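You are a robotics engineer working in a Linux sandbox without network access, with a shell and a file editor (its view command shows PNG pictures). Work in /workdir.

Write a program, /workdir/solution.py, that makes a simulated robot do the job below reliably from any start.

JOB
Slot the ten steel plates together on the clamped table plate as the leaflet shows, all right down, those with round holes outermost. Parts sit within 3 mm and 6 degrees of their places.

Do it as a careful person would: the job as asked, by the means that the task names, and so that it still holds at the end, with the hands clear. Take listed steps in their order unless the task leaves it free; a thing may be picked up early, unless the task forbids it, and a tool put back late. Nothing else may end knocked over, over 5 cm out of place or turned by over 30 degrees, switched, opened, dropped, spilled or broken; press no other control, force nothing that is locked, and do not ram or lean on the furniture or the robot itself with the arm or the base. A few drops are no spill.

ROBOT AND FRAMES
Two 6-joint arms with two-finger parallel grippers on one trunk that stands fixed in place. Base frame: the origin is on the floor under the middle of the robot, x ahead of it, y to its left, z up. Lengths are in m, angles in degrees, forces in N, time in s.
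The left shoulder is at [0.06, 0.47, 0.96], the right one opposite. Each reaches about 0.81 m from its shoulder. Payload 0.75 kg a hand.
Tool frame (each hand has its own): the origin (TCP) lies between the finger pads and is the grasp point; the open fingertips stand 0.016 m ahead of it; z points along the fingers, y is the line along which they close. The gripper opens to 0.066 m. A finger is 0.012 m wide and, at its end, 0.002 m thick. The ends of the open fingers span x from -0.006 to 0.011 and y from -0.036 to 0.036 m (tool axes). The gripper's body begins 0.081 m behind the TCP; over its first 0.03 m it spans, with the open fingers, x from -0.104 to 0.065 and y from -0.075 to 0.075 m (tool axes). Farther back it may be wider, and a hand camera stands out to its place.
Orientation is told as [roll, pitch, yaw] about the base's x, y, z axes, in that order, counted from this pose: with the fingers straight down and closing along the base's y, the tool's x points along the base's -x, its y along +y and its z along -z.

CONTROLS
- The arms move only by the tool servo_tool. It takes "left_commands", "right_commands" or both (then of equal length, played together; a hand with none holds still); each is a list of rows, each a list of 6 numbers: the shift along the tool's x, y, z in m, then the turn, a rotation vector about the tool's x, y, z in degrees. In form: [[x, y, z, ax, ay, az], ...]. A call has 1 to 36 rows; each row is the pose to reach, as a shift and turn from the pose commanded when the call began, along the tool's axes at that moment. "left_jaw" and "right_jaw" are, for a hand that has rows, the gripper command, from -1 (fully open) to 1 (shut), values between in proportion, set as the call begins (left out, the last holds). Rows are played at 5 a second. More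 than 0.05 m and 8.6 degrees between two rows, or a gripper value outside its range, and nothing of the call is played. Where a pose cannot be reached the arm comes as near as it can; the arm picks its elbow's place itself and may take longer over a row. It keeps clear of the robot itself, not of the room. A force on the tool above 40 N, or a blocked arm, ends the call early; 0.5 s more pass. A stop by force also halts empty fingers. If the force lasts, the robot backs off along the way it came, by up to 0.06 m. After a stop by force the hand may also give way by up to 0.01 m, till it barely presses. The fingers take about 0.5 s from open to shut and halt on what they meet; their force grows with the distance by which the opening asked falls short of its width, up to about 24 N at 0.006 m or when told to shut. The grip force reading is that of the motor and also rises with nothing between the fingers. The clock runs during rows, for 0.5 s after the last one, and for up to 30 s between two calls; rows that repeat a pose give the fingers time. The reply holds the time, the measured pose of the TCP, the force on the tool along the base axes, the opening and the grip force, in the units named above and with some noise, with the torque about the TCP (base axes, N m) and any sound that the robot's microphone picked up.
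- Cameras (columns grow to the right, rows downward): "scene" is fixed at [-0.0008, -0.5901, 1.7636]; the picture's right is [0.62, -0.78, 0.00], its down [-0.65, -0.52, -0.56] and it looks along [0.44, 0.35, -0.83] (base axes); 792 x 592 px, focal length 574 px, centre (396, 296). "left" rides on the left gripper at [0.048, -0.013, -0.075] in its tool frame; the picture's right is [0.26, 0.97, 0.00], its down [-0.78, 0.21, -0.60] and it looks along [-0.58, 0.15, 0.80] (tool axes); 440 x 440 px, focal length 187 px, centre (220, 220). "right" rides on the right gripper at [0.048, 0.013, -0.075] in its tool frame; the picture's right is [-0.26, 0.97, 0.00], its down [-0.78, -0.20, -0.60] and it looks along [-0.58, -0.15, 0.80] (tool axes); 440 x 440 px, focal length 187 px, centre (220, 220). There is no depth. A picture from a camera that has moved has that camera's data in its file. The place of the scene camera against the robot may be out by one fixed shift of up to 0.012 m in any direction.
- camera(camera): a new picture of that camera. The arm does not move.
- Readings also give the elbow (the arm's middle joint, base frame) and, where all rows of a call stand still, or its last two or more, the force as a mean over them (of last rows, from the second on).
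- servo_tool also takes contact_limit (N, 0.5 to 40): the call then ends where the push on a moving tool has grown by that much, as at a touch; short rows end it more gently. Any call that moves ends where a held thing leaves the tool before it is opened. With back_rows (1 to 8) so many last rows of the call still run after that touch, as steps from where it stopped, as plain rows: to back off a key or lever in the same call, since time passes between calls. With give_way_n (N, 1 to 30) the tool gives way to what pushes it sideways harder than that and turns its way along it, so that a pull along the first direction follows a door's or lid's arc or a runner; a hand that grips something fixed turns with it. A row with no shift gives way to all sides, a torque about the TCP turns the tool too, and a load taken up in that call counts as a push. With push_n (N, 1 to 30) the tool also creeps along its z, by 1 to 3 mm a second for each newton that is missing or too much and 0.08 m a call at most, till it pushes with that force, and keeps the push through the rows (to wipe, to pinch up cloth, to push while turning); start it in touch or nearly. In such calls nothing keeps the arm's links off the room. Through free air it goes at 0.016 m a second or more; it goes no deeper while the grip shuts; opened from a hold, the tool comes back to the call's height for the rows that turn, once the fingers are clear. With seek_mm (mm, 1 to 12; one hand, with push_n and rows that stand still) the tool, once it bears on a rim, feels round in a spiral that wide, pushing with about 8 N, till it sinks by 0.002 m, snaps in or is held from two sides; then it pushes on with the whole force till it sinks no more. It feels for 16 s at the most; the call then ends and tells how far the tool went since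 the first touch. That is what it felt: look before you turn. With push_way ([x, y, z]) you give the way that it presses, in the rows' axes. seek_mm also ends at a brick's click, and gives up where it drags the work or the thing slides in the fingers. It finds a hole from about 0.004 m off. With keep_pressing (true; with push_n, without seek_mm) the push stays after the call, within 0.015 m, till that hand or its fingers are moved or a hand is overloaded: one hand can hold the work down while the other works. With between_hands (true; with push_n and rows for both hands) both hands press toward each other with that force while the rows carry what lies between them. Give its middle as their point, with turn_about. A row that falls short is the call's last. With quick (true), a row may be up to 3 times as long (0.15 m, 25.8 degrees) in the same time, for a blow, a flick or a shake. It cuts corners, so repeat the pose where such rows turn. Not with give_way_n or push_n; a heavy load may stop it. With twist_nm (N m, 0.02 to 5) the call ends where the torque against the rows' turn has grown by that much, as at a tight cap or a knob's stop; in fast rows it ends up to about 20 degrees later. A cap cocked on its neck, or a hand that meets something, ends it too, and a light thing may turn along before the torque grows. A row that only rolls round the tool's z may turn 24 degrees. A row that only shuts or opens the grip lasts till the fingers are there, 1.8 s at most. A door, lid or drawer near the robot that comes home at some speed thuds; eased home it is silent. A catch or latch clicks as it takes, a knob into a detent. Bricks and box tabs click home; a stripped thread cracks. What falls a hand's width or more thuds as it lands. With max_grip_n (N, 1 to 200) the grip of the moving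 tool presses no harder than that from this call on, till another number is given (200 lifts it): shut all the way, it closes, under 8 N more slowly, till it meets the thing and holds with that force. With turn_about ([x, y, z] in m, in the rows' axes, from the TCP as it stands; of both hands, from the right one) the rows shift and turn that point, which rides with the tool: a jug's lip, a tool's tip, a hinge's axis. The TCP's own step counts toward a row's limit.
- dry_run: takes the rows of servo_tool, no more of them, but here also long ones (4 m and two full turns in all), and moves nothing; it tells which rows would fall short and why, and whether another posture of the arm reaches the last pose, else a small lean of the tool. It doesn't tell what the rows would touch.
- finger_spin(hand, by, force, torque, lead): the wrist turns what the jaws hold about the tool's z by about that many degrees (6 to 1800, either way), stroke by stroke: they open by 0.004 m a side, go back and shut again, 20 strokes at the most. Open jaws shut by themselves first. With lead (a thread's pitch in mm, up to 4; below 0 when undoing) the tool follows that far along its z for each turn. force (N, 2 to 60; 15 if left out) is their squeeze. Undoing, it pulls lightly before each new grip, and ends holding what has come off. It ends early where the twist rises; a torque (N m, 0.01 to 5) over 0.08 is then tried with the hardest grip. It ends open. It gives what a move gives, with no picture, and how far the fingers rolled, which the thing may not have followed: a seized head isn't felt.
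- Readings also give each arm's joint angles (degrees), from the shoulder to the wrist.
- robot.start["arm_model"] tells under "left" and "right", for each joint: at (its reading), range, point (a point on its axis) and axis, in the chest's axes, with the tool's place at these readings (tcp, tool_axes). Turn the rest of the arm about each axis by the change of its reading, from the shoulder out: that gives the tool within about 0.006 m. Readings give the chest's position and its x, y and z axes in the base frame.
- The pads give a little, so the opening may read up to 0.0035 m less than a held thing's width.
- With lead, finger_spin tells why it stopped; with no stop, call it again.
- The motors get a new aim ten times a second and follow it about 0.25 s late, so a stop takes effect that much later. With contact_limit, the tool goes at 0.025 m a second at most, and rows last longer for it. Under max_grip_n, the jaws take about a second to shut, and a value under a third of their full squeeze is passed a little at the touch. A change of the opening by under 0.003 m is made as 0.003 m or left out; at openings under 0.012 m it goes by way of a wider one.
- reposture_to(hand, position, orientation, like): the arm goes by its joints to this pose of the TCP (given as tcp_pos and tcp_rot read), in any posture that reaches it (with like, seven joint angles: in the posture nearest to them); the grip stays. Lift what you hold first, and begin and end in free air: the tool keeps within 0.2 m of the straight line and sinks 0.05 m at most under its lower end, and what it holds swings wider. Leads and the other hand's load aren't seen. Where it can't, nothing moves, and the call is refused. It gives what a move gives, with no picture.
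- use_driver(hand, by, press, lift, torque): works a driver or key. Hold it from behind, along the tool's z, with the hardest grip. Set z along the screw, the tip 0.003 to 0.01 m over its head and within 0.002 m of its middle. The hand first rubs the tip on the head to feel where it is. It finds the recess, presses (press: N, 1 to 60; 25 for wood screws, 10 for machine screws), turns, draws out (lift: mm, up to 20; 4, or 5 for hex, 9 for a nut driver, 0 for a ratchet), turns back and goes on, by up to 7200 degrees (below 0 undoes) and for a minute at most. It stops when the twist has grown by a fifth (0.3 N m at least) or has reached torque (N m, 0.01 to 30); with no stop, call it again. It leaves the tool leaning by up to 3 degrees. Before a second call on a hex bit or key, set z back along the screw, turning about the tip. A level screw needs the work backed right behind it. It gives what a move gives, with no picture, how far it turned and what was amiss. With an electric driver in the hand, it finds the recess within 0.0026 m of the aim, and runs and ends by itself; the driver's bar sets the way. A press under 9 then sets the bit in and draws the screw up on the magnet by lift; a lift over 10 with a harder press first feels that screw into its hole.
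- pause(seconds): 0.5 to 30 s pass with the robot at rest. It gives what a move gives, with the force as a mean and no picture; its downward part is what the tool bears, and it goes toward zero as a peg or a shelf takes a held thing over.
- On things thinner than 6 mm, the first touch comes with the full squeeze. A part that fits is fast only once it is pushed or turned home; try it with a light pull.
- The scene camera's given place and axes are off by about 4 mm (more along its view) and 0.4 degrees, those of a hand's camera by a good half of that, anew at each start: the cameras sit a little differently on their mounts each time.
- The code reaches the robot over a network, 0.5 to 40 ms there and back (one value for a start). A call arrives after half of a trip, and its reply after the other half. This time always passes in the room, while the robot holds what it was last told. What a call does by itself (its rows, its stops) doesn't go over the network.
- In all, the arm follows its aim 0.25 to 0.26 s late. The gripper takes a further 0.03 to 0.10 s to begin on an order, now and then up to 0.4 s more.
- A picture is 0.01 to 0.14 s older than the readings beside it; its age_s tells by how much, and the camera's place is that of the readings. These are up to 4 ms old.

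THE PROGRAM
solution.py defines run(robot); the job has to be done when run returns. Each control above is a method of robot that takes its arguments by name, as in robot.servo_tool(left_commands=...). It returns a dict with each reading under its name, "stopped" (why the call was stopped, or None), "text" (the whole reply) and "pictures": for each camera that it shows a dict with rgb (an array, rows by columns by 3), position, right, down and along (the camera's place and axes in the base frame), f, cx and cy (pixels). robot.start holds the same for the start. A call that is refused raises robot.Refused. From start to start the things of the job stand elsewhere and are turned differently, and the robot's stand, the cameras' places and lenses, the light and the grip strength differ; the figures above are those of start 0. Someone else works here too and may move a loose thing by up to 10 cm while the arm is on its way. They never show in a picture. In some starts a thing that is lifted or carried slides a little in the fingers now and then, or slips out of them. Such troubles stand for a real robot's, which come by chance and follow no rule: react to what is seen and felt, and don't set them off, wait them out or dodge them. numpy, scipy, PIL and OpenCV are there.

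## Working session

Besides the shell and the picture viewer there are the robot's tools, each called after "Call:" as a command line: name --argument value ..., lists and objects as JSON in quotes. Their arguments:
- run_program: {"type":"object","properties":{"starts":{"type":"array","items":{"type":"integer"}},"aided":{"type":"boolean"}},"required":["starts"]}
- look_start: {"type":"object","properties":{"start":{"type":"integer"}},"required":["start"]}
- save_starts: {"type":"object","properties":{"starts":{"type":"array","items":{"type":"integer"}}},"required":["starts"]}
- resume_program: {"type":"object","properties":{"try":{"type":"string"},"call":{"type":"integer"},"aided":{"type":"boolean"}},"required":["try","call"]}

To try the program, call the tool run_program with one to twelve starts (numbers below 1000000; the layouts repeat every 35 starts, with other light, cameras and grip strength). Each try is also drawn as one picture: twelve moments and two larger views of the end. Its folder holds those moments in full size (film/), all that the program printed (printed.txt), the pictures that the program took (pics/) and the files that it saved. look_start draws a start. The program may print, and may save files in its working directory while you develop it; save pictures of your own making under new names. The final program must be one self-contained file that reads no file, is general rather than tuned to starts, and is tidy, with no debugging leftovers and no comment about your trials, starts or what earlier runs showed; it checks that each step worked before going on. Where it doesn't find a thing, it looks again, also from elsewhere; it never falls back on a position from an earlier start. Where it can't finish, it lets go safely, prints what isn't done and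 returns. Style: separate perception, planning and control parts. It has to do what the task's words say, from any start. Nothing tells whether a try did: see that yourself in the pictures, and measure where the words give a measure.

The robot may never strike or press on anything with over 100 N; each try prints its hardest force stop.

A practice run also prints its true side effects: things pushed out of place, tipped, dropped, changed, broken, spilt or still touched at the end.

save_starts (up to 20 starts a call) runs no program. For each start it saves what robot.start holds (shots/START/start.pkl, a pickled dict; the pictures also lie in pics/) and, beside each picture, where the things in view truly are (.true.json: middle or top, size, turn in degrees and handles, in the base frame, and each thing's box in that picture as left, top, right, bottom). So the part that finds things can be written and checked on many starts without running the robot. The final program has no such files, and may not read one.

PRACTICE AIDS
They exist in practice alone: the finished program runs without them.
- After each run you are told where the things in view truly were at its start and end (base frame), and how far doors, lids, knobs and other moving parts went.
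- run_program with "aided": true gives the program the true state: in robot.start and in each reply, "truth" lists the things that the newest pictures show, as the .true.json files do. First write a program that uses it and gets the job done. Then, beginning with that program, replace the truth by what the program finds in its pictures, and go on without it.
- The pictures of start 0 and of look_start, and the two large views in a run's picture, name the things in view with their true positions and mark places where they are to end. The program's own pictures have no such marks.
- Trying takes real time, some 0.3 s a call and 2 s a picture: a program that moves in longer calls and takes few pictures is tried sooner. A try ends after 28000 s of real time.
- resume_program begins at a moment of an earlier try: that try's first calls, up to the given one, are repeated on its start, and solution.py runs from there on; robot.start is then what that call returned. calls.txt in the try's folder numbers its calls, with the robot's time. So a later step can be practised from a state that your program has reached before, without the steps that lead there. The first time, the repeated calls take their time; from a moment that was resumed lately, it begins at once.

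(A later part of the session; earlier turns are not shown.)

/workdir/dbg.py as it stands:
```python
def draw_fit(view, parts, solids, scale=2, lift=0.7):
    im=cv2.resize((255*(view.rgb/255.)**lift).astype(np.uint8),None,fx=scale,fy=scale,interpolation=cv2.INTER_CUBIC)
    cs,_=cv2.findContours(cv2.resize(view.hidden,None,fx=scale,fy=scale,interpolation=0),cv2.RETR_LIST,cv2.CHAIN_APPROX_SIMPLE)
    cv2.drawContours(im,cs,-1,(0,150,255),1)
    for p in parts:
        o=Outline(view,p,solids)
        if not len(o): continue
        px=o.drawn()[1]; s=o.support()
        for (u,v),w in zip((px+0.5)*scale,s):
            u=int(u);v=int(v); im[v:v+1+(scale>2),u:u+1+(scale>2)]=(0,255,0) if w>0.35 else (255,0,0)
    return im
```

```bash
cd /workdir && ls && cmp solution.py solution_v42_final.py && echo same && wc -l solution.py && ls src && cat mk.sh && ls runs | tail -20
```

```text
__pycache__
an10.py
an11.py
an12.py
an13.py
an14.sh
an15.py
an16.py
an17.py
an18.py
an19.py
an20.py
an21.py
an22.py
an23.py
an24.py
an25.py
an26.py
an27.py
an3.py
an4.py
an5.py
an6.py
an7.py
an8.py
an9.py
armmodel.py
base.py
dbg.py
dbg_run.py
e.py
e1.py
ed.py
ed1.py
exp1.py
exp10.py
exp11.py
exp2.py
exp3.py
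exp4.py
exp5.py
exp6.py
exp7.py
exp8.py
exp9.py
exp_common.py
fit1.py
fit2.py
inj.py
inj3.py
inj4.py
inj5.py
inj6.py
inj7.py
inj8.py
inj_plan.py
inj_resume.py
inj_stop.py
inj_stop2.py
lay.py
lg.sh
log.txt
m1.py
mk.sh
mont.py
o.py
o1.txt
o2.txt
off.py
p1.py
p2.py
p3.py
pics
plan.py
rows.pkl
runs
shots
solution.py
solution_v41_final.py
solution_v42_final.py
src
src_v13
src_v15
src_v22
src_v24
src_v25
src_v28
src_v31
src_v32
src_v33
src_v34
src_v35
src_v36
src_v37
src_v38
src_v39
src_v40
src_v41
src_v42
start0
sv
t1.py
t10.py
t11.py
t12.py
t13.py
t14.py
t15.py
t16.py
t17.py
t18.py
t19.py
t2.py
t20.py
t21.py
t22.py
t23.py
t24.py
t25.py
t26.py
t27.py
t28.py
t29.py
t3.py
t30.py
t31.py
t32.py
t33.py
t34.py
t35.py
t36.py
t37.py
t38.py
t39.py
t4.py
t40.py
t41.py
t42.py
t43.py
t44.py
t45.py
t46.py
t47.py
t48.py
t49.py
t5.py
t6.py
t7.py
t8.py
t9.py
util.py
v
same
2332 solution.py
a_head.py
b_track.py
c_arm.py
d_sight.py
e_plan.py
f_job.py
g_main.py
#!/bin/bash
if [ "$1" = final ]; then cat src/[a-g]_*.py > solution.py; else cat src/[a-g]_*.py dbg.py dbg_run.py "$@" > solution.py; fi
python3 -m pyflakes solution.py 2>/dev/null | head
python3 -c "import runpy; runpy.run_path('solution.py')['run']; print('imports')"
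062_start229
063_start229
064_start229
065_start229
066_start229
067_start229
068_start229
069_start229
070_start229
071_start229
072_start229
073_start229
074_start229
075_start229
076_start13
076_start2
076_start22
076_start5
076_start7
076_start9
```

```bash
cd /workdir && diff -ru src_v42 src
```

```text
diff -ru src_v42/c_arm.py src/c_arm.py
--- src_v42/c_arm.py	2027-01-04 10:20:09.865112369 +0000
+++ src/c_arm.py	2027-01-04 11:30:51.616222781 +0000
@@ -137,7 +137,7 @@
         chest = pose(start['chest position'], np.array(start['chest axes']).T)
         self.kinematics = Kinematics(start['arm_model'][hand], chest)
         self.error = ReadingError()
-        self.command, self.opening = self.reading, self.width
+        self.command, self.gripping = self.reading, False
         self.loads = []
         self.lag_bias = np.zeros((2, 6))
 
@@ -208,7 +208,7 @@
             self.command = self.kinematics.forward(self.angles - self.lags(self.angles, self.loads).mean(0))[0]
             raise Trouble('the %s arm was stopped: %s' % (self.hand, self.reply['stopped']))
 
-    def send(self, commands, jaw=None, **options):
+    def send(self, commands, jaw=None, gripping=False, **options):
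         """Play commanded poses; steps too long for one row are split."""
         poses = [self.command]
         for command in commands:
@@ -217,7 +217,7 @@
             count = int(np.ceil(max(np.linalg.norm(step[:3]) / 0.045, np.linalg.norm(step[3:]) / (7.5 * DEG), 1)))
             poses += [between(start, command, (k + 1) / count) for k in range(count)]
         if jaw is not None:
-            self.opening, options[self.hand + '_jaw'] = jaw, float(np.clip(1 - 2 * jaw / OPEN, -1, 1))
+            self.gripping, options[self.hand + '_jaw'] = gripping, float(np.clip(1 - 2 * jaw / OPEN, -1, 1))
         for first in range(1, len(poses), 36):
             self.play(poses[first:first + 36], **options)
 
@@ -228,7 +228,7 @@
             self.call(self.robot.servo_tool, poses[-1], **{self.hand + '_commands': rows}, **options)
         except Trouble as trouble:
             loosened = re.search(r'row (\d+).*left the tool', str(trouble))
-            if not (loosened and self.opening):
+            if self.gripping or not loosened:
                 raise
             self.send(poses[int(loosened[1]) - 1:])
 
diff -ru src_v42/d_sight.py src/d_sight.py
--- src_v42/d_sight.py	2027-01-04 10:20:09.864808089 +0000
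+++ src/d_sight.py	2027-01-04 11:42:57.944132898 +0000
@@ -33,6 +33,24 @@
         return abs(tilt_of(self.world)) > 45
 
     @property
+    def slant(self):
+        """By how many degrees a fallen plate is off level, from edge to edge."""
+        return tilt_of(self.world) % 180 - 90
+
+    @property
+    def steep(self):
+        return self.fallen and abs(self.slant) > 18
+
+    @property
+    def low_edge(self):
+        """The z, in its own frame, of a fallen plate's lower edge."""
+        return HEIGHT * (self.world[2, 2] < 0)
+
+    @property
+    def downhill(self):
+        return self.world[:3, 2] * (1, 1, 0) * (1 if self.low_edge else -1)
+
+    @property
     def upright(self):
         """The plate's place, were it stood up about its middle."""
         return righted(self.world, HEIGHT / 2)
@@ -166,6 +184,15 @@
         ahead, aside = difference(self.table.world, place)[:2]
         return abs(ahead) < TABLE_SIZE[0] / 2 + HEIGHT / 2 and abs(aside - RACK_BAR_ASIDE) < 0.016
 
+    def gap_under(self, spot):
+        """How far a lying plate is, at this spot, above the table plate or the bench."""
+        ground = 0 if self.over_table(spot, HEIGHT / 2) else -TABLE_OVER_BENCH
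+        return max(difference(self.table.world, spot)[2] - THICK / 2 - ground, 0)
+
+    def propped(self, plate):
+        """Whether a fallen plate has one long edge on the ground and the other up on something."""
+        return plate.steep and self.gap_under(plate.world @ shift(z=plate.low_edge)) < 0.003
+
     def in_the_way(self, plate):
         return plate.fallen and self.over_table(plate.upright, HEIGHT / 2)
 
diff -ru src_v42/e_plan.py src/e_plan.py
--- src_v42/e_plan.py	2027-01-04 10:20:09.864867759 +0000
+++ src/e_plan.py	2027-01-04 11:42:57.944721108 +0000
@@ -101,11 +101,15 @@
     return max([(np.sign(offset) * lean, side_to(arm, place) * tilt) for tilt in (0, 3, 5) for lean in leans], key=room)
 
 
-def edge_grip(arm, upright, offset, leans, gap, others):
-    """A grip, if any, astride the long edges of a fallen plate with this gap under it. The frame is its upright one."""
-    tilts = [tilt for tilt in range(0, 17, 4) if HEIGHT * tilt * DEG <= gap]
-    for tilt, lean in sorted(product(tilts, leans), key=sum):
-        grip = grip_pose(offset, way_to(arm, upright) * lean, depth=min(0.014 + gap, 0.019))
+def edge_grip(arm, plate, offset, leans, gap, others):
+    """A grip, if any, astride the long edges of a fallen plate with this gap under it. The frame is its upright one.
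+
+    Where there is room, the hand takes up half of the plate's slant, so that the high edge does not ride up the finger.
+    """
+    upright, tilts = plate.upright, [tilt for tilt in range(0, 17, 4) if HEIGHT * tilt * DEG <= gap]
+    for slant, (tilt, lean) in product((plate.slant / 2, 0), sorted(product(tilts, leans), key=sum)):
+        slanted = shift(z=HEIGHT / 2) @ turn('x', -slant) @ shift(z=-HEIGHT / 2)
+        grip = slanted @ grip_pose(offset, way_to(arm, upright) * lean, depth=min(0.014 + gap, 0.019))
         tool = tilting(arm, upright, HEIGHT / 2)(tilt) @ grip
         if arm.at_ease(tool, STRETCHED) and all(clearance(gripper_skin(tool, span), others) for span in (HEIGHT, 0.06)):
             return grip
@@ -149,6 +153,12 @@
     return change(np.r_[heel, axis * degrees * DEG]) @ pose(-heel) @ place
 
 
+def unpropped(plate, share, height):
+    """A propped-up plate's place beside its prop, at a height, with this share of its slant taken out."""
+    lowered = plate.world @ shift(z=plate.low_edge) @ turn('x', share * plate.slant) @ shift(z=-plate.low_edge)
+    return pose(0.012 * plate.downhill + height * UP) @ lowered
+
+
 def drawn_in(arm, place, degrees):
     """A lying plate's place in the hand, swung about the wrist: broadside to the shoulder, then so far toward it."""
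     wrist = apply(arm.tool, arm.kinematics.wrist)
diff -ru src_v42/f_job.py src/f_job.py
--- src_v42/f_job.py	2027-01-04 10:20:09.864889379 +0000
+++ src/f_job.py	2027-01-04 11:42:57.945387158 +0000
@@ -4,7 +4,7 @@
 # Control: a hand at work on a plate, with the other hand's camera looking on
 # ======================================================================================
 class Hand:
-    CARRY, PLAY = 0.085, 0.016
+    CARRY, PLAY, SQUEEZE = 0.085, 0.016, 0.010
     PERCH, MOST_SLIDE = 14, 0.009
 
     def __init__(self, arm, sight):
@@ -30,7 +30,7 @@
     @property
     def filled(self):
         """Whether the fingers stand as far apart as the plate's faces, or the edges of a fallen one."""
-        return self.span / 2 < self.arm.width < self.span + 0.002
+        return -min(self.span, self.SQUEEZE) / 2 < self.arm.width - self.span < 0.002
 
     def watch(self, seat):
         self.arm.swing(watch_pose(self.arm, seat, self.helper.arm.tool, self.helper.plate))
@@ -192,10 +192,19 @@
         for _ in range(5):
             if abs(arm.tool[2, 3] - above(0)[2, 3]) > 0.003 and not plate.fallen:
                 arm.nudge(above(0))
+        if self.sight.propped(plate):
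+            self.scoop(plate, above(0))
+
+    def scoop(self, plate, tool):
+        """Slide a fingertip along the ground against a propped-up plate's low edge, which may sit in a crack."""
+        self.arm.move(tool, loads=[(6 * UP, PAD)], free=False, jaw=HEIGHT + 0.006)
+        self.arm.move(pose(-0.006 * plate.downhill) @ tool, speed=0.02, free=False)
 
     def close_on(self, plate):
-        self.arm.set_jaw(0)
+        """Shut the fingers; on a plate that lies steep only so far that they cannot upend it if they slip."""
+        self.arm.set_jaw(plate.steep * (HEIGHT - self.SQUEEZE), gripping=True)
         if not self.filled:
+            self.arm.loads = []
             self.arm.set_jaw(self.span + self.PLAY)
             raise Trouble('the %s hand did not get hold of the plate' % self.arm.hand)
         self.sight.update_hands()
@@ -275,9 +284,7 @@
         sight, spot = self.sight, plate.world @ shift(offset, 0, HEIGHT / 2)
         if sight.over_bar(spot):
             return None
-        ground = 0 if sight.over_table(spot, HEIGHT / 2) else -TABLE_OVER_BENCH
-        gap = max(difference(sight.table.world, spot)[2] - THICK / 2 - ground, 0)
-        return edge_grip(self.arm, plate.upright, offset, leans, gap, sight.besides(plate))
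+        return edge_grip(self.arm, plate, offset, leans, sight.gap_under(spot), sight.besides(plate))
 
     def lifting_grip(self, plate, offset):
         return self.grip_on_edges(plate, offset, (-1, 12))
@@ -310,6 +317,19 @@
             self.let_go()
             self.withdraw(plate)
 
+    def lay_flat(self, plate, grip):
+        """The fingertips barely catch a propped-up plate, so it is only lifted off its prop and laid beside that."""
+        places = [unpropped(plate, share, height) for share, height in ((0.2, 0.01), (0.6, 0.001))]
+        guesses = [between(unpropped(plate, 1, 0), plate.world, share) for share in (0, 0.5, 1)]
+        self.take(plate, grip)
+        with suppress(Trouble):
+            self.bring(shift(z=0.01) @ self.origin, speed=0.03, touching=True)
+            self.bring(*places, speed=0.04, touching=True)
+        self.let_go()
+        self.withdraw(plate)
+        if self.see_standing(plate, (4, 3, 5), (4, 2, 1.5), guesses) < SEEN:
+            raise Trouble('a fallen plate is not where it was laid')
+
     def pick_up(self, plate, grip):
         """Take a fallen plate by its edges, draw it in until the shoulder can lift it, and raise it."""
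         self.take(plate, grip)
diff -ru src_v42/g_main.py src/g_main.py
--- src_v42/g_main.py	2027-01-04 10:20:09.864997029 +0000
+++ src/g_main.py	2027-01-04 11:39:46.961296882 +0000
@@ -107,7 +107,7 @@
         """The hand that is to take a plate by its top edge. A fallen plate is held up for it by the other hand."""
         if plate.fallen:
             plate.seat, place = seat, offer_place(self.sight.table.world, seat)
-            hand, grip = self.fetch_nearer(plate, place)
+            hand, grip = self.ready_fallen(plate, place)
             hand.pick_up(plate, grip)
             self.persist(hand, hand.offer, place)
             return hand.helper
@@ -115,24 +115,30 @@
         hand.helper.rest()
         return hand
 
-    def fetch_nearer(self, plate, place):
-        """The hand and the grip for a fallen plate's middle. If there is none, the plate is dragged nearer first."""
-        for _ in range(3):
+    def ready_fallen(self, plate, place):
+        """The hand and the grip for a fallen plate's middle. If need be, it is dragged nearer or laid flat first."""
+        for tries_left in (2, 1, 0):
             self.rest()
-            nearest = self.nearest_hand(plate.upright)
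-            grip = nearest.offering_grip(plate, place)
-            if grip is not None:
-                return nearest, grip
-            hauler = next((hand for hand in (nearest, nearest.helper) if hand.haul_plan(plate)), None)
-            if not hauler:
-                break
-            before = plate.world
-            hauler.haul(plate, *hauler.haul_plan(plate))
-            guesses = [between(plate.world, before, share) for share in (0, 0.33, 0.67, 1)]
-            self.overlook(plate, about(MIDDLE, spread((6, 3, 6), (6, 2, 1.5))), guesses)
-            if support(self.sight.views, [plate], self.sight.parts) < SEEN:
-                raise Trouble('a fallen plate is not where it was dragged to')
-        raise Trouble('a fallen plate is hemmed in or out of reach')
+            hand = self.nearest_hand(plate.upright)
+            grip = hand.offering_grip(plate, place)
+            if grip is None:
+                self.drag_nearer(plate, hand)
+            elif tries_left and self.sight.propped(plate):
+                hand.lay_flat(plate, grip)
+            else:
+                return hand, grip
+        raise Trouble('a fallen plate does not come within reach')
+
+    def drag_nearer(self, plate, nearest):
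+        hauler = next((hand for hand in (nearest, nearest.helper) if hand.haul_plan(plate)), None)
+        if not hauler:
+            raise Trouble('a fallen plate is hemmed in or out of reach')
+        before = plate.world
+        hauler.haul(plate, *hauler.haul_plan(plate))
+        guesses = [between(plate.world, before, share) for share in (0, 0.33, 0.67, 1)]
+        self.overlook(plate, about(MIDDLE, spread((6, 3, 6), (6, 2, 1.5))), guesses)
+        if support(self.sight.views, [plate], self.sight.parts) < SEEN:
+            raise Trouble('a fallen plate is not where it was dragged to')
 
     # ---- trying again -----------------------------------------------------------------
     def rest(self):
```

```bash
cd /workdir && cat src/f_job.py | sed -n 1,420p
```

```text
# ======================================================================================
# Control: a hand at work on a plate, with the other hand's camera looking on
# ======================================================================================
class Hand:
    CARRY, PLAY, SQUEEZE = 0.085, 0.016, 0.010
    PERCH, MOST_SLIDE = 14, 0.009

    def __init__(self, arm, sight):
        self.arm, self.sight = arm, sight
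        self.helper = None
        self.plate, self.origin, self.span = None, None, THICK
        self.pads = np.eye(4)
        self.watching = False

    # ---- seeing -----------------------------------------------------------------------
    @property
    def place(self):
        return self.arm.tool @ self.plate.local

    @property
    def grip(self):
        return inverse(self.plate.local)

    @property
    def holding(self):
        return bool(self.plate) and self.filled

    @property
    def filled(self):
        """Whether the fingers stand as far apart as the plate's faces, or the edges of a fallen one."""
        return -min(self.span, self.SQUEEZE) / 2 < self.arm.width - self.span < 0.002

    def watch(self, seat):
        self.arm.swing(watch_pose(self.arm, seat, self.helper.arm.tool, self.helper.plate))
        self.watching = True

    def overlook(self):
        self.arm.swing(overlook_pose(self.arm, self.sight.table.world))
        self.watching = True

    def rest(self):
        if np.linalg.norm(difference(self.arm.tool, rest_pose(self.arm))[:3]) > 0.04:
            try:
                self.arm.swing(rest_pose(self.arm))
            except Trouble:
                self.arm.move(shift(y=0.03 * self.arm.side, z=0.04) @ self.arm.tool)
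                self.arm.swing(rest_pose(self.arm))
        if self.arm.width < OPEN - 0.005:
            self.arm.set_jaw(OPEN)
        self.watching = False

    @property
    def eyes(self):
        return [self.arm] + [self.helper.arm] * self.helper.watching

    def pinched(self, local):
        """A plate's place in the hand, midway between the pads and flat against them."""
        if self.span == HEIGHT:
            return self.pads @ shift(y=-apply(local, MIDDLE)[1]) @ local
        pad = apply(inverse(local), PAD) * (1, 0, 1)
        swing = Rotation.align_vectors([(0, np.sign(local[1, 1]), 0)], [local[:3, 1]])[0].as_matrix()
        return pose(apply(self.pads, PAD), swing @ local[:3, :3]) @ pose(-pad)

    def see_held(self):
        """Measure how the plate lies in the fingers; it may have slid."""
        plate, before = self.plate, self.pinched(self.plate.local)
        pad, results = apply(inverse(before), PAD), []
        for mm, degrees in (((2, 1.2, 2), (0.7, 1.5, 0.6)), ((8, 1.2, 6), (0.7, 10, 0.6)), ((5, 2, 5), (6, 5, 2))):
            plate.local = before
            seen = self.sight.look(self.eyes, plate, about(pad, spread(mm, degrees)))
            results.append((seen - 0.03 * len(results), plate.local))
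            if seen > CLEARLY_SEEN:
                break
        seen, plate.local = max(results, key=lambda result: result[0])
        if seen < FAINTLY_SEEN:
            plate.local = before
            raise Trouble('the plate is not seen in the %s hand' % self.arm.hand)

    def slide_since(self, before):
        """How far the plate has slid down in the fingers from this place in them, as their own camera shows it."""
        plate, pad = self.plate, apply(inverse(before), PAD)
        guesses = [before @ pose(pad) @ turn('y', -np.sign(pad[0]) * droop) @ pose(-pad) @ shift(z=-slide)
                   for slide, droop in ((0, 0), (0.012, 6), (0.012, 28))]
        self.sight.glance(self.arm, plate, about(pad, spread((2, 0.2, 3), (0.4, 3, 0.4))), guesses)
        slide, plate.local = apply(self.grip, PAD)[2] - pad[2], before
        return slide

    def see_standing(self, plate, mm, degrees, guesses=None):
        return self.sight.look(self.eyes, plate, spread(mm, degrees), guesses)

    def see_leaning(self, plate, upright):
        """Find a long plate that stands in this place or leans from it."""
        foot = shift(0, THICK / 2, -TAB_DEPTH)
        guesses = [upright @ foot @ turn('x', -tilt) @ inverse(foot) for tilt in (0, 7, 14, -8)]
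        if self.see_standing(plate, (1.5, 1.5, 2.5), (2.5, 1.5, 1), guesses) < SEEN:
            raise Trouble('a long plate got away from the fingers')

    # ---- moving a held plate ----------------------------------------------------------
    def loads(self, support=0.0):
        """The plate's weight, less what it rests on bears."""
        return [((support - self.plate.shape.weight) * UP, apply(self.plate.local, MIDDLE))]

    def bring(self, *places, support=0.0, touching=False, **options):
        self.arm.move(*[place @ self.grip for place in places], loads=self.loads(support),
                      free=not (support or touching), **options)

    def braced(self, place_at):
        """The place_at(tilt) that the arm reaches with its shoulder at rest."""
        return place_at(braced_tilt(self.arm, lambda tilt: place_at(tilt) @ self.grip))

    def steer(self, place_at, speed=0.02, **options):
        """Move a long plate with the shoulder at rest, since it cannot lift it this far out. The tilt gives way."""
        self.bring(self.braced(place_at), speed=speed, resting=[SHOULDER], **options)

    def descend(self, place_at, tilt, bend):
        """Bring a long plate down at this tilt, or at the one that the reach or the weak shoulder calls for."""
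        tilt = least_tilt(self.arm, lambda tilt: place_at(tilt) @ self.grip, tilt, bend)
        if self.arm.bends(place_at(tilt) @ self.grip)[0] > self.arm.angles[SHOULDER]:
            self.bring(place_at(tilt), speed=0.04)
        else:
            self.steer(place_at, 0.04)

    def offsets(self, place):
        """How far the plate's lower corners are from where they would be in this place: along, across, up."""
        corners = [(x, 0, 0) for x in (-0.075, 0.075)]
        return apply(inverse(place) @ self.place, corners) - corners

    def carry(self, place, tilt=0, bend=BENT):
        """Lift the plate out and carry it over the others to above this place."""
        arm, start, table = self.arm, self.place, self.sight.table.world
        if self.plate.length == LONG and start[2, 3] > table[2, 3] + 0.11:
            return self.descend(tilting(arm, shift(z=self.CARRY) @ place), tilt, bend)
        rubbing = self.plate.length == SHORT and self.sight.over_table(start) and not arm.can_raise(self.loads(-3))
        strong = self.plate.length == SHORT or arm.can_raise(self.loads())
        top = table[2, 3] + self.CARRY if strong else self.origin[2, 3] + HEIGHT + TAB_DEPTH + 0.014

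        def raised(spot, height):
            return shift(z=height - spot[2, 3]) @ spot

        for height, speed in ((min(start[2, 3] + 0.032, top), 0.04), (top, 0.1)):
            if strong and not rubbing:
                self.bring(in_reach(arm, raised(start, height), self.grip), speed=speed, touching=height < top)
            else:
                self.steer(tilting(arm, raised(start, height), rubbing * HEIGHT / 2), 0.04, touching=True)
            if self.span == THICK and np.linalg.norm(difference(self.origin, start)[:3]) < 0.012:
                self.check_lift(start)
        if strong:
            self.bring(in_reach(arm, raised(place, top), self.grip, tilt, bend), speed=0.12)
        else:
            for spot in (between(start, place, 0.5), place):
                self.steer(tilting(arm, raised(spot, top)), 0.12, touching=True)

    def check_lift(self, start):
        """A plate that sticks, or has slid to the fingertips, is not carried off but let go where it stood."""
        plate, slide = self.plate, self.slide_since(self.plate.local)
        stuck = plate.length == LONG and self.place[2, 3] < start[2, 3] + 0.015
        if stuck or slide > self.MOST_SLIDE:
            self.bring(shift(z=0.6 * slide) @ start, speed=0.03, support=plate.shape.weight)
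            self.let_go()
            plate.local = self.origin
            self.withdraw(plate)
            raise Trouble('a plate sticks in its slots' if stuck else 'a plate slid in the %s hand' % self.arm.hand)

    def show(self, seat):
        if not self.helper.watching:
            self.helper.watch(seat)
        self.see_held()
        self.pads = shift(0, apply(self.plate.local, apply(self.grip, PAD) * (1, 0, 1))[1], 0)

    # ---- taking and letting go --------------------------------------------------------
    def reach_for(self, plate, grip, pivot):
        """Bring the open fingers down astride a plate, so that they can tilt it about the pivot's height."""
        arm, grip = self.arm, grip @ inverse(self.pads)
        bend = WELL_BENT if plate.parked else STRETCHED if plate.fallen else BENT
        self.span = HEIGHT if plate.fallen else THICK

        def above(height):
            level = HEIGHT if height and not plate.fallen else pivot
            return in_reach(arm, shift(z=height) @ righted(plate.world, level), grip, 0, bend, level) @ grip

        if np.linalg.norm(difference(arm.tool, above(0.09))[3:]) > 45 * DEG:
            arm.swing(above(0.11))
        arm.move(above(0.09), above(0.04), speed=0.15, jaw=self.span + self.PLAY)
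        for height in (0.02, 0.0):
            if self.sight.look([arm], plate, spread(1.0, 0.5), steady=True) < SEEN:
                raise Trouble('the plate is not where it was')
            arm.move(above(height), speed=0.04, free=not plate.fallen)
            if plate.fallen and arm.tool[2, 3] > above(height)[2, 3] + 0.016:
                raise DeadEnd('something bars the way to a fallen plate')
        for _ in range(5):
            if abs(arm.tool[2, 3] - above(0)[2, 3]) > 0.003 and not plate.fallen:
                arm.nudge(above(0))
        if self.sight.propped(plate):
            self.scoop(plate, above(0))

    def scoop(self, plate, tool):
        """Slide a fingertip along the ground against a propped-up plate's low edge, which may sit in a crack."""
        self.arm.move(tool, loads=[(6 * UP, PAD)], free=False, jaw=HEIGHT + 0.006)
        self.arm.move(pose(-0.006 * plate.downhill) @ tool, speed=0.02, free=False)

    def close_on(self, plate):
        """Shut the fingers; on a plate that lies steep only so far that they cannot upend it if they slip."""
        self.arm.set_jaw(plate.steep * (HEIGHT - self.SQUEEZE), gripping=True)
        if not self.filled:
            self.arm.loads = []
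            self.arm.set_jaw(self.span + self.PLAY)
            raise Trouble('the %s hand did not get hold of the plate' % self.arm.hand)
        self.sight.update_hands()
        plate.attach(self.sight.hands[self.arm])
        plate.local = self.pinched(plate.local)
        self.plate = plate

    def take(self, plate, grip):
        self.reach_for(plate, grip, (plate.parked or plate.fallen) * HEIGHT / 2)
        self.origin = plate.world
        self.close_on(plate)
        if self.helper.plate is plate:
            self.take_over()
        self.sight.glance(self.arm, plate, about(apply(self.grip, PAD), spread((0.3, 1.5, 0.3), (0.5, 0.2, 0.5))))

    def let_go(self):
        self.sight.update_hands()
        self.plate.attach(None)
        self.plate = None
        self.arm.set_jaw(FORK - THICK + self.span)
        self.arm.loads = []

    def rise(self, place, height, **options):
        """Raise the empty hand, tilting it about a plate's place if the reach calls for it."""
        grip = inverse(place) @ self.arm.tool
        self.arm.move(in_reach(self.arm, shift(z=height) @ place, grip, 0, STRETCHED) @ grip, **options)

    def withdraw(self, plate):
        self.rise(plate.world, 0.04, speed=0.04, jaw=self.span + self.PLAY - 0.003)

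    def leave(self, place):
        self.helper.rest()
        self.rise(place, 0.05)

    def retreat(self):
        """Draw the empty hand up out of whatever it is in, and back."""
        tool = self.arm.tool
        height = self.sight.table.world[2, 3] + 0.14 - tool[2, 3] if self.sight.table else 0
        if height > 0:
            heading = np.arctan2(tool[1, 1], tool[0, 1]) / DEG + 90
            self.rise(pose(tool[:3, 3]) @ turn('z', heading), height, speed=0.04)
        self.rest()

    def put_back(self):
        """Put the plate where it was taken from, or, failing that, on whatever is under it."""
        plate = self.plate
        try:
            self.helper.rest()
            if self.span == HEIGHT:
                return self.lay_back()
            self.carry(self.origin)
            if plate.parked:
                self.show(self.origin)
                return self.park(self.origin)
            self.lower_into_rack()
        except Trouble:
            if self.plate:
                down = shift(z=min(self.sight.table.world[2, 3] - self.place[2, 3], 0))
                with suppress(Trouble):
                    self.arm.send([down @ self.arm.command], contact_limit=18)
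        if self.plate:
            self.let_go()
            self.withdraw(plate)

    def lower_into_rack(self):
        for _ in range(3):
            hover = in_reach(self.arm, shift(z=0.018) @ self.origin, self.grip)
            self.bring(hover, speed=0.04)
            self.see_held()
            self.align(hover, (0.003, 0.0008, 0.003))
            self.bring(in_reach(self.arm, self.origin, self.grip), speed=0.02, support=self.plate.shape.weight)
            if self.offsets(self.origin)[:, 2].max() < 0.005:
                return

    # ---- fallen plates ----------------------------------------------------------------
    def grip_on_edges(self, plate, offset, leans):
        sight, spot = self.sight, plate.world @ shift(offset, 0, HEIGHT / 2)
        if sight.over_bar(spot):
            return None
        return edge_grip(self.arm, plate, offset, leans, sight.gap_under(spot), sight.besides(plate))

    def lifting_grip(self, plate, offset):
        return self.grip_on_edges(plate, offset, (-1, 12))

    def offering_grip(self, plate, place):
        """The grip, if any, at a fallen plate's middle for holding it up in this place."""
        if plate.world[2, 1] * side_to(self.arm, place) < 0:
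            plate.local = plate.local @ turn('z', 180)
        return self.lifting_grip(plate, -0.009 * way_to(self.helper.arm, place) * (plate.length == LONG))

    def haul_plan(self, plate):
        """The grip and the route for dragging a plate that lies on the table plate, if there are both."""
        arm, sight, table = self.arm, self.sight, self.sight.table.world
        near = sight.over_table(plate.upright, plate.length / 3)
        places = near and haul_route(arm, table, plate, sight.besides(plate))
        grips = (self.grip_on_edges(plate, end, (12, 19, 26)) for end in near_ends(arm, table, plate))
        return places and next(((grip, places) for grip in grips if grip is not None), None)

    def haul(self, plate, grip, places):
        """Take a fallen plate by its near end, raise that end and drag the plate through these places."""
        end = np.sign(grip[0, 3]) * plate.length / 2
        self.take(plate, grip)
        starts = [heeled(between(self.origin, places[0], share), end, 8) for share in (0, 0.2, 0.4, 0.6)]
        start = [place for place in starts if self.arm.reaches(place @ self.grip, STRETCHED)][:1]
        try:
            raised = [heeled(place, end, 8) for place in places]
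            self.bring(*start, *raised, speed=0.04, support=plate.shape.weight / 2)
            self.bring(heeled(places[-1], end, 3 * (plate.length == LONG)), speed=0.03, support=plate.shape.weight)
        finally:
            self.let_go()
            self.withdraw(plate)

    def lay_flat(self, plate, grip):
        """The fingertips barely catch a propped-up plate, so it is only lifted off its prop and laid beside that."""
        places = [unpropped(plate, share, height) for share, height in ((0.2, 0.01), (0.6, 0.001))]
        guesses = [between(unpropped(plate, 1, 0), plate.world, share) for share in (0, 0.5, 1)]
        self.take(plate, grip)
        with suppress(Trouble):
            self.bring(shift(z=0.01) @ self.origin, speed=0.03, touching=True)
            self.bring(*places, speed=0.04, touching=True)
        self.let_go()
        self.withdraw(plate)
        if self.see_standing(plate, (4, 3, 5), (4, 2, 1.5), guesses) < SEEN:
            raise Trouble('a fallen plate is not where it was laid')

    def pick_up(self, plate, grip):
        """Take a fallen plate by its edges, draw it in until the shoulder can lift it, and raise it."""
        self.take(plate, grip)
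        self.carry(self.origin)
        for place in [drawn_in(self.arm, self.place, degrees) for degrees in range(0, 41, 10)]:
            if not self.arm.can_raise(self.loads(-0.5)):
                self.bring(place, resting=[SHOULDER], touching=True)
        self.bring(aloft(self.arm, self.origin), speed=0.12)

    def turn_over(self, place):
        """Raise a plate that is held by its edges, wheel it round to lie as in this place, and bring it over that."""
        self.bring(aloft(self.arm, self.place), speed=0.12)
        self.arm.wheel(aloft(self.arm, place) @ self.grip)
        self.bring(in_reach(self.arm, shift(z=0.07) @ place, self.grip), speed=0.12)

    def offer(self, place):
        """Hold the plate up near this place, and upright as the other hand's camera shows it."""
        self.helper.rest()
        swung = [self.plate.local @ turn('z', degrees) for degrees in (0, -18, 18, -36, 36, -54, 54)]
        self.sight.glance(self.arm, self.plate, about(MIDDLE, spread((2, 3, 1), (4, 2, 6))), swung)
        self.turn_over(place)
        self.bring(place)
        self.helper.watch(place)
        for mm, degrees in ((8, 4), (3, 1.5)):
            if self.sight.look([self.helper.arm], self.plate, about(MIDDLE, spread(mm, degrees))) < SEEN:
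                raise Trouble('the plate is not seen in the %s hand' % self.arm.hand)
            self.bring(turned_like(self.arm, self.place, place), speed=0.04, resting=[SHOULDER])
        self.sight.look([self.helper.arm], self.plate, about(MIDDLE, spread(1.5, 0.7)))
        self.helper.rest()

    def take_over(self):
        """Take up the weight of the plate that both hands hold, and draw the other hand away."""
        giver = self.helper.arm
        self.origin, self.helper.plate = self.plate.seat, None
        try:
            self.bring(self.place, touching=True)
        finally:
            giver.move(giver.tool, loads=[], free=False, jaw=OPEN)
            giver.move(giver.tool @ shift(z=-0.07))
            self.helper.rest()

    def lay_back(self):
        plate = self.plate
        if not plate.fallen:
            self.turn_over(self.origin)
        self.bring(*[in_reach(self.arm, shift(z=height) @ self.origin, self.grip) for height in (0.07, 0.02)])
        self.bring(in_reach(self.arm, self.origin, self.grip), speed=0.03, support=plate.shape.weight)
        self.let_go()
        self.withdraw(plate)

    # ---- long plates ------------------------------------------------------------------
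    def set_down(self, spot, across, bend):
        """Stand a long plate on the low edges of its tabs, tilted toward the robot."""
        self.descend(lambda tilt: perched(spot, tilt, 0, 0.016), self.PERCH, bend)
        self.see_held()
        self.steer(lambda tilt: perched(spot, tilt, across, 0.006))
        self.creep(spot, across, 0.006)
        self.steer(lambda tilt: perched(spot, tilt, across, 0), support=self.plate.shape.weight)

    def tabs_in(self, seat):
        edges = tab_edges(self.place, seat)
        return edges[:, 2].max() < -0.0018 and np.abs(edges[:, 1]).max() < 0.004

    def creep(self, seat, across, height=None):
        """Edge the tabs' low edges to this far across their slots: at a height, or sliding on what bears them."""
        for _ in range(8):
            edges = tab_edges(self.place, seat)
            level = height or edges[:, 2].mean() - 0.0001
            miss = edges - TAB_EDGES * (1, 0, 0) - (0, across, level)
            if (np.abs(miss) < (0.0006, 0.0006, 0.003)).all() or edges[:, 2].max() < -0.003:
                return
            self.arm.nudge(self.braced(lambda tilt: perched(seat, tilt, across, level)) @ self.grip)

    def drag_in(self, seat):
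        """Draw the tabs across their slots until both have dropped in."""
        for attempt in range(8):
            edges = tab_edges(self.place, seat)
            if edges[:, 1].max() > 0.0027 or abs(edges[:, 0].mean()) > 0.0013 or attempt % 3 == 2:
                self.creep(seat, 0.0)
            self.creep(seat, 0.0026)
            across = np.clip(tab_edges(self.place, seat)[:, 1].mean(), 0.001, 0.003)
            self.steer(lambda tilt: perched(seat, tilt, across, -0.0035), support=self.plate.shape.weight + 1)
            self.see_held()
            if self.tabs_in(seat):
                return
        raise Trouble('the tabs of a long plate did not go into their slots')

    def fork(self, tips, lean, speed=0.015):
```

```bash
cd /workdir && cat src/f_job.py | sed -n 420,700p; cat src/g_main.py
```

```text
    def fork(self, tips, lean, speed=0.015):
        """Move the open fingers astride a long plate. Shoulder and elbow rest, as they are too coarse for this."""
        tools = [fork_pose(self.arm, tip, lean, self.pads) for tip in tips]
        self.arm.move(*tools, speed=speed, free=False, resting=[SHOULDER, ELBOW])

    def stand_up(self, plate, offset, lean, loose=False, depth=0.015):
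        """Push a leaning plate upright with the open fingers: it sinks into its slots or, if loose, stands free."""
        across = 0.002 + 0.001 * loose if tilt_of(plate.world) > 0 else 0.006
        for _ in range(5):
            upright = standing(plate.world, plate.seat) if loose else plate.seat
            self.fork([fork_tip(upright, offset, lean, across, depth)], lean)
            self.see_leaning(plate, upright)
            if abs(tilt_of(plate.world)) < 2.7:
                break
            across -= 0.0005 * tilt_of(plate.world)

    def shift_grip(self, old, new, lean):
        """Stand a long plate free on its tabs, pass the open fingers along it and take it again near its end."""
        plate = self.plate
        self.let_go()
        self.stand_up(plate, old, lean, loose=True)
        self.arm.set_jaw(THICK + self.PLAY)
        upright = standing(plate.world, plate.seat)
        way = np.linspace((old, 0.005, 0.015), (new, 0.008, 0.021), 5)
        self.fork([fork_tip(upright, offset, lean, across, depth) for offset, across, depth in way], lean, 0.03)
        self.see_leaning(plate, upright)
        if tilt_of(plate.world) > 6:
            self.arm.set_jaw(FORK)
            self.stand_up(plate, new, lean, loose=True, depth=0.021)
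        self.close_on(plate)

    def slide_home(self, seat):
        """Line a long plate up with its seat, clear of the clamps, and slide it along on its tabs."""
        self.see_held()
        for along in tab_edges(self.place, seat)[:, 0].mean() * np.array([1, 0.7, 0.4, 0.07]):
            spot = seat @ shift(along)
            self.steer(lambda tilt: perched(spot, tilt, 0.001, 0), support=self.plate.shape.weight)
            edges = tab_edges(self.place, spot)
            if abs(edges[:, 0].mean()) > 0.012:
                raise Trouble('a long plate does not slide')
            if edges[:, 1].min() < -0.002:
                self.creep(spot, 0.001)
        self.see_held()

    # ---- short plates -----------------------------------------------------------------
    def align(self, place, tolerance):
        for _ in range(5):
            self.bring(place, speed=0.025)
            if (np.abs(self.offsets(place)) < tolerance).all():
                break

    def pass_level(self, place, level, tolerance):
        """Lower the plate past a level at which edges meet, gently enough to leave the grip as it is."""
        for _ in range(5):
            above = shift(z=level + 0.013) @ place
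            if self.place[2, 3] < above[2, 3] and not self.arm.can_raise(self.loads(-3)):
                self.steer(tilting(self.arm, above, HEIGHT / 2), 0.04, touching=True)
            else:
                self.bring(above, speed=0.04, touching=True)
            self.see_held()
            self.align(shift(z=level + 0.005) @ place, tolerance)
            self.bring(shift(z=level - 0.005) @ place, speed=0.015, support=0.5)
            self.see_held()
            if self.offsets(place)[:, 2].max() > level - 0.002:
                self.bring(shift(z=level - 0.007) @ place, speed=0.015, support=self.plate.shape.weight)
                self.see_held()
            if self.offsets(place)[:, 2].max() < level - 0.002:
                return
        raise Trouble('a short plate did not go down')

    def release_height(self, place):
        others = self.sight.besides(self.plate)
        return next(height for height in np.arange(0, 0.05, 0.002)
                    if clearance(gripper_skin(shift(z=height) @ place @ self.grip, FORK), others) > 0.003)

    def park(self, station):
        """Hang a short plate across the long ones, between their slots."""
        place = in_reach(self.arm, station, self.grip, 0, WELL_BENT, HEIGHT / 2)
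        self.pass_level(place, HEIGHT / 2, (0.0008, 0.003, 0.003))
        self.bring(shift(z=self.release_height(place)) @ place, speed=0.02, support=self.plate.shape.weight / 2)
        plate, aside = self.plate, apply(inverse(station) @ self.place, MIDDLE)[1]
        self.let_go()
        plate.local, plate.parked = station @ shift(0, aside, 0), True
        self.withdraw(plate)
        self.see_standing(plate, (1, 3, 2), (0.5, 1, 1.5))

    def slot_in(self, seat):
        """Lower a short plate into the long ones' slots, as far as the fingers have room."""
        for level in (HEIGHT, HEIGHT / 2):
            self.pass_level(seat, level, (0.0008, 0.0008, 0.003))
        self.bring(shift(z=self.release_height(seat)) @ seat, speed=0.02, support=self.plate.shape.weight / 2)

    def push_down(self, plate, grip):
        """Take a short plate that sticks in its slots by the very edge and push it home."""
        self.take(plate, shift(z=2 * GRIP_DEPTH) @ grip)
        self.bring(plate.seat, speed=0.02, support=plate.shape.weight + 8)
        self.let_go()


# ======================================================================================
# The job, step by step
# ======================================================================================
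class Job:
    SHORT_GRIP, SHORT_LEANS = 0.046, (42, 37, 32, 26, 22)
    MID_GRIP, FAR_GRIP, END_GRIP, LONG_LEANS = 0.02, 0.03, 0.105, (32, 26, 38)
    MOST_TILT = 24

    def __init__(self, robot):
        arms = [Arm(robot, 'left'), Arm(robot, 'right')]
        self.sight = Sight(robot, arms)
        self.hands = left, right = [Hand(arm, self.sight) for arm in arms]
        left.helper, right.helper = right, left
        self.seats, self.done, self.upset = [], self.sight.slotted, []

    def do(self):
        self.find_table()
        self.find_plates()
        self.seats = seats_in_order(self.sight.table.world)
        while self.open_seats:
            self.fill_next()
        self.check()

    @property
    def open_seats(self):
        return [seat for seat in self.seats if not any(plate.seat is seat[0] for plate in self.done)]

    # ---- finding things ---------------------------------------------------------------
    def find_table(self):
        sight = self.sight
        for hand in self.hands:
            hand.arm.swing(aside_pose(hand.arm))
        sight.find_table(sight.scene_view())
        self.rest()
        sight.update_hands()
        if not (sight.table or sight.find_table(sight.scene_view())
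                or any(sight.find_table(sight.hand_view(hand.arm), 3) for hand in self.hands)):
            raise Trouble('the table plate is not found')

    def find_plates(self):
        sight, survey = self.sight, Survey(self.sight, self.upset)
        self.rest()
        for looks in [FIRST_LOOKS] + FURTHER_LOOKS:
            for hand in self.hands:
                for tool in survey_poses(hand.arm, sight.table.world, looks):
                    hand.arm.swing(tool)
                    survey.add_view(hand.arm)
                hand.rest()
            if self.upset:
                survey.add_askew(self.upset[0])
                if not survey.complete():
                    survey.add_fallen()
            if survey.complete():
                break
        for plate in sight.loose:
            plate.parked = plate.length == SHORT and sight.over_table(plate.world) and not plate.fallen

    def overlook(self, *sought):
        for hand in self.hands:
            hand.overlook()
        self.sight.look([hand.arm for hand in self.hands], *sought)

    def next_plate(self, length, holed):
        """The plate of this kind that waits halfway, lies in the way or lies free, or else the one farthest out.

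        The plain plates go in first, so when a holed one is due, all that are left have holes.
        """
        def rank(plate):
            barring = self.sight.in_the_way(plate)
            waiting = barring or plate.parked or (plate.fallen and self.lies_free(plate))
            return barring or plate.likely, waiting, not plate.fallen, plate.holed, np.hypot(*plate.world[:2, 3])

        for looked in (False, True):
            loose = [plate for plate in self.sight.loose if plate.length == length and (holed or not plate.holed)]
            if loose:
                plate = max(loose, key=rank)
                plate.set_holed(holed)
                return plate
            if not looked:
                self.find_plates()
        raise Trouble('the next plate is not found')

    def next_step(self):
        """The next plate and its seat, as in the leaflet. Only a neighbour that hems in a fallen plate goes in early.

        A fallen long plate changes hands, so it takes the near one of the outer seats, which both hands can fill.
        """
        plate = self.next_plate(*self.open_seats[0][1:])
        if plate.fallen and not (self.lies_free(plate) or self.sight.in_the_way(plate)):
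            rim = apply(plate.world, plate.shape.points)
            plate = next((other for other in self.sight.loose if other.length == plate.length and not other.fallen
                          and clearance(rim, [other]) < 0.008), plate)
        seats = [seat for seat, *kind in self.open_seats if kind == [plate.length, plate.holed]]
        if not seats:
            raise Trouble('the plates that are left do not match the seats')
        return plate, seats[-1 if plate.fallen and plate.length == LONG and plate.holed else 0]

    def lies_free(self, plate):
        return self.nearest_hand(plate.upright).lifting_grip(plate, 0) is not None

    def nearest_hand(self, place):
        return min(self.hands, key=lambda hand: np.linalg.norm(hand.arm.kinematics.shoulder - place[:3, 3]))

    def taker(self, plate, seat):
        """The hand that is to take a plate by its top edge. A fallen plate is held up for it by the other hand."""
        if plate.fallen:
            plate.seat, place = seat, offer_place(self.sight.table.world, seat)
            hand, grip = self.ready_fallen(plate, place)
            hand.pick_up(plate, grip)
            self.persist(hand, hand.offer, place)
            return hand.helper
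        hand = self.nearest_hand(plate.world)
        hand.helper.rest()
        return hand

    def ready_fallen(self, plate, place):
        """The hand and the grip for a fallen plate's middle. If need be, it is dragged nearer or laid flat first."""
        for tries_left in (2, 1, 0):
            self.rest()
            hand = self.nearest_hand(plate.upright)
            grip = hand.offering_grip(plate, place)
            if grip is None:
                self.drag_nearer(plate, hand)
            elif tries_left and self.sight.propped(plate):
                hand.lay_flat(plate, grip)
            else:
                return hand, grip
        raise Trouble('a fallen plate does not come within reach')

    def drag_nearer(self, plate, nearest):
        hauler = next((hand for hand in (nearest, nearest.helper) if hand.haul_plan(plate)), None)
        if not hauler:
            raise Trouble('a fallen plate is hemmed in or out of reach')
        before = plate.world
        hauler.haul(plate, *hauler.haul_plan(plate))
        guesses = [between(plate.world, before, share) for share in (0, 0.33, 0.67, 1)]
        self.overlook(plate, about(MIDDLE, spread((6, 3, 6), (6, 2, 1.5))), guesses)
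        if support(self.sight.views, [plate], self.sight.parts) < SEEN:
            raise Trouble('a fallen plate is not where it was dragged to')

    # ---- trying again -----------------------------------------------------------------
    def rest(self):
        for hand in self.hands:
            hand.rest()

    @staticmethod
    def persist(hand, step, *arguments):
        """Do a step with a held plate, again if it fails with the plate still in the hand."""
        for tries_left in (2, 1, 0):
            try:
                return step(*arguments)
            except Trouble as trouble:
                if not (tries_left and hand.holding):
                    raise
                print('Once more, since', trouble)

    def clear_hands(self):
        """Let go of everything, where it can stand, and draw both hands back."""
        for hand in self.hands:
            with suppress(Trouble):
                if hand.holding:
                    hand.put_back()
                elif hand.plate:
                    hand.let_go()
        for hand in sorted(self.hands, key=lambda hand: not hand.watching):
            with suppress(Trouble):
                hand.retreat()

    def fill_next(self):
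        for tries_left in (5, 4, 3, 2, 1, 0):
            plate, seat = self.next_step()
            plate.face(seat)
            source = plate.world
            try:
                return self.place_long(plate, seat) if plate.length == LONG else self.place_short(plate, seat)
            except Trouble as trouble:
                if isinstance(trouble, DeadEnd) or not tries_left:
                    raise
                print('Looking again, since', trouble)
                self.take_stock(plate, source, seat)
                if any(other.seat is seat for other in self.done):
                    return

    def take_stock(self, plate, source, seat):
        """After a failed step, see where the plate has got to, and set right what leans."""
        self.clear_hands()
        self.overlook()
        places, station = [source, seat, plate.world], station_on(self.sight.table.world)
        if plate.length == SHORT:
            places += [station, self.sight.hanging_place(station)]
        if plate not in self.done:
            if self.sight.finds_in(plate, seat):
                self.done.append(plate)
            else:
                self.search_for(plate, places, seat)
                self.overlook()
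        with suppress(Trouble):
            self.straighten(self.hands[0])
        self.clear_hands()

    def search_for(self, lost, places, seat):
        self.sight.plates.remove(lost)
        self.upset = [Plate(place, lost.length, lost.holed) for place in places]
        self.find_plates()
        for plate in self.sight.loose:
            plate.face(seat)
            plate.seat = seat
            if plate.down:
                plate.set_holed(lost.holed)
                self.done.append(plate)

    # ---- long plates ------------------------------------------------------------------
    def place_long(self, plate, seat):
        """Stand the plate tilted on the table plate, draw its tabs into their slots and push it upright."""
        hand = self.taker(plate, seat)
        way = way_to(hand.arm, seat)
        lean, tilt = choose_grip(hand.arm, plate.world, way * self.MID_GRIP, self.LONG_LEANS)
        far = not hand.arm.reaches(perched(seat, self.MOST_TILT, 0, 0.016) @ grip_pose(way * self.MID_GRIP, lean))
        offset = way * (self.FAR_GRIP if far or hand.helper.plate else self.MID_GRIP)
        spot = seat @ shift(far * way * (TABLE_SIZE[1] / 2 - TAB_AT - TAB_WIDTH / 2 - 0.003))
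        hand.take(plate, grip_pose(offset, lean, tilt))
        self.persist(hand, hand.carry, spot, hand.PERCH)
        self.persist(hand, hand.show, seat)
        self.persist(hand, hand.set_down, spot, *((0.006, STRETCHED) if far else (0.0005, BENT)))
        plate.seat = seat
        if far:
            hand.see_held()
            hand.shift_grip(offset, way * self.END_GRIP, lean)
            offset = way * self.END_GRIP
            self.persist(hand, hand.slide_home, seat)
        for tries_left in (2, 1, 0):
            self.persist(hand, hand.drag_in, seat)
            hand.let_go()
            hand.stand_up(plate, offset, lean)
            if plate.down:
                break
            if not tries_left:
                raise Trouble('a long plate does not sink into its slots')
            hand.close_on(plate)
            hand.see_held()
        self.done.append(plate)
        hand.withdraw(plate)
        self.straighten(hand)
        hand.leave(seat)

    def straighten(self, hand):
        """Set upright any long plate that leans in its slots, where it would bar the short ones."""
        for _ in range(5):
            self.sight.look(hand.eyes)
            for plate in self.sight.unbraced:
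                self.sight.examine(plate)
            plate = next((plate for plate in self.sight.unbraced if abs(tilt_of(plate.world)) > 3.5), None)
            if not plate:
                return
            offset, lean = way_to(hand.arm, plate.seat) * np.array([self.END_GRIP, self.LONG_LEANS[0]])
            hand.reach_for(plate, grip_pose(offset, lean, depth=-0.002), HEIGHT)
            hand.arm.set_jaw(FORK)
            hand.stand_up(plate, offset, lean)
            hand.withdraw(plate)

    # ---- short plates -----------------------------------------------------------------
    def short_grip(self, hand, place):
        offset = way_to(hand.arm, place) * self.SHORT_GRIP
        return grip_pose(offset, *choose_grip(hand.arm, place, offset, self.SHORT_LEANS))

    def place_short(self, plate, seat):
        """Slot the plate in. If its seat is on the other hand's side, it is left halfway for that hand."""
        hand = self.nearest_hand(seat)
        fetcher = hand if plate.parked else self.taker(plate, seat)
        if fetcher is not hand:
            station = station_on(self.sight.table.world)
            fetcher.take(plate, self.short_grip(fetcher, plate.world))
            self.persist(fetcher, fetcher.carry, station, 0, WELL_BENT)
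            self.persist(fetcher, fetcher.show, station)
            self.persist(fetcher, fetcher.park, station)
            fetcher.leave(station)
        if plate.parked:
            hand.helper.rest()
        hand.take(plate, self.short_grip(hand, plate.world))
        self.persist(hand, hand.carry, seat)
        self.persist(hand, hand.show, seat)
        self.persist(hand, hand.slot_in, seat)
        hand.let_go()
        plate.seat, plate.parked = seat, False
        self.done.append(plate)
        self.settle(hand, plate)
        hand.leave(seat)

    def settle(self, hand, plate):
        """See that a short plate has dropped right down, and push it if it has not."""
        for tries_left in (2, 1, 0):
            plate.local = plate.seat
            hand.withdraw(plate)
            hand.see_standing(plate, (1, 1, 6), (0.7, 1, 0.5))
            if plate.down:
                plate.local = plate.seat
                return
            if tries_left:
                hand.push_down(plate, self.short_grip(hand, plate.seat))

    # ---- the end ----------------------------------------------------------------------
    def check(self):
        """Look the finished grid over from both sides, and push down what stands proud."""
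        sight = self.sight
        for _ in range(3):
            self.overlook()
            self.rest()
            for plate in self.done:
                if plate.length == SHORT:
                    sight.examine(plate)
            proud = [plate for plate in self.done if not plate.down]
            for plate in proud:
                hand = self.nearest_hand(plate.seat)
                hand.push_down(plate, self.short_grip(hand, plate.seat))
                plate.local = plate.seat
                hand.withdraw(plate)
                hand.leave(plate.seat)
                hand.rest()
            if not proud:
                return

    def report(self):
        missing = len(LONG_SEATS) + len(SHORT_SEATS) - len(self.done)
        proud = sum(not plate.down for plate in self.done)
        if missing or proud:
            print('Not done: %d plates are not slotted in, and %d are not right down.' % (missing, proud))
        else:
            print('All ten plates are slotted in and right down.')


def run(robot):
    job = Job(robot)
    try:
        job.do()
    except Trouble as trouble:
        print('Giving up, since', trouble)
        job.clear_hands()
    job.report()
```

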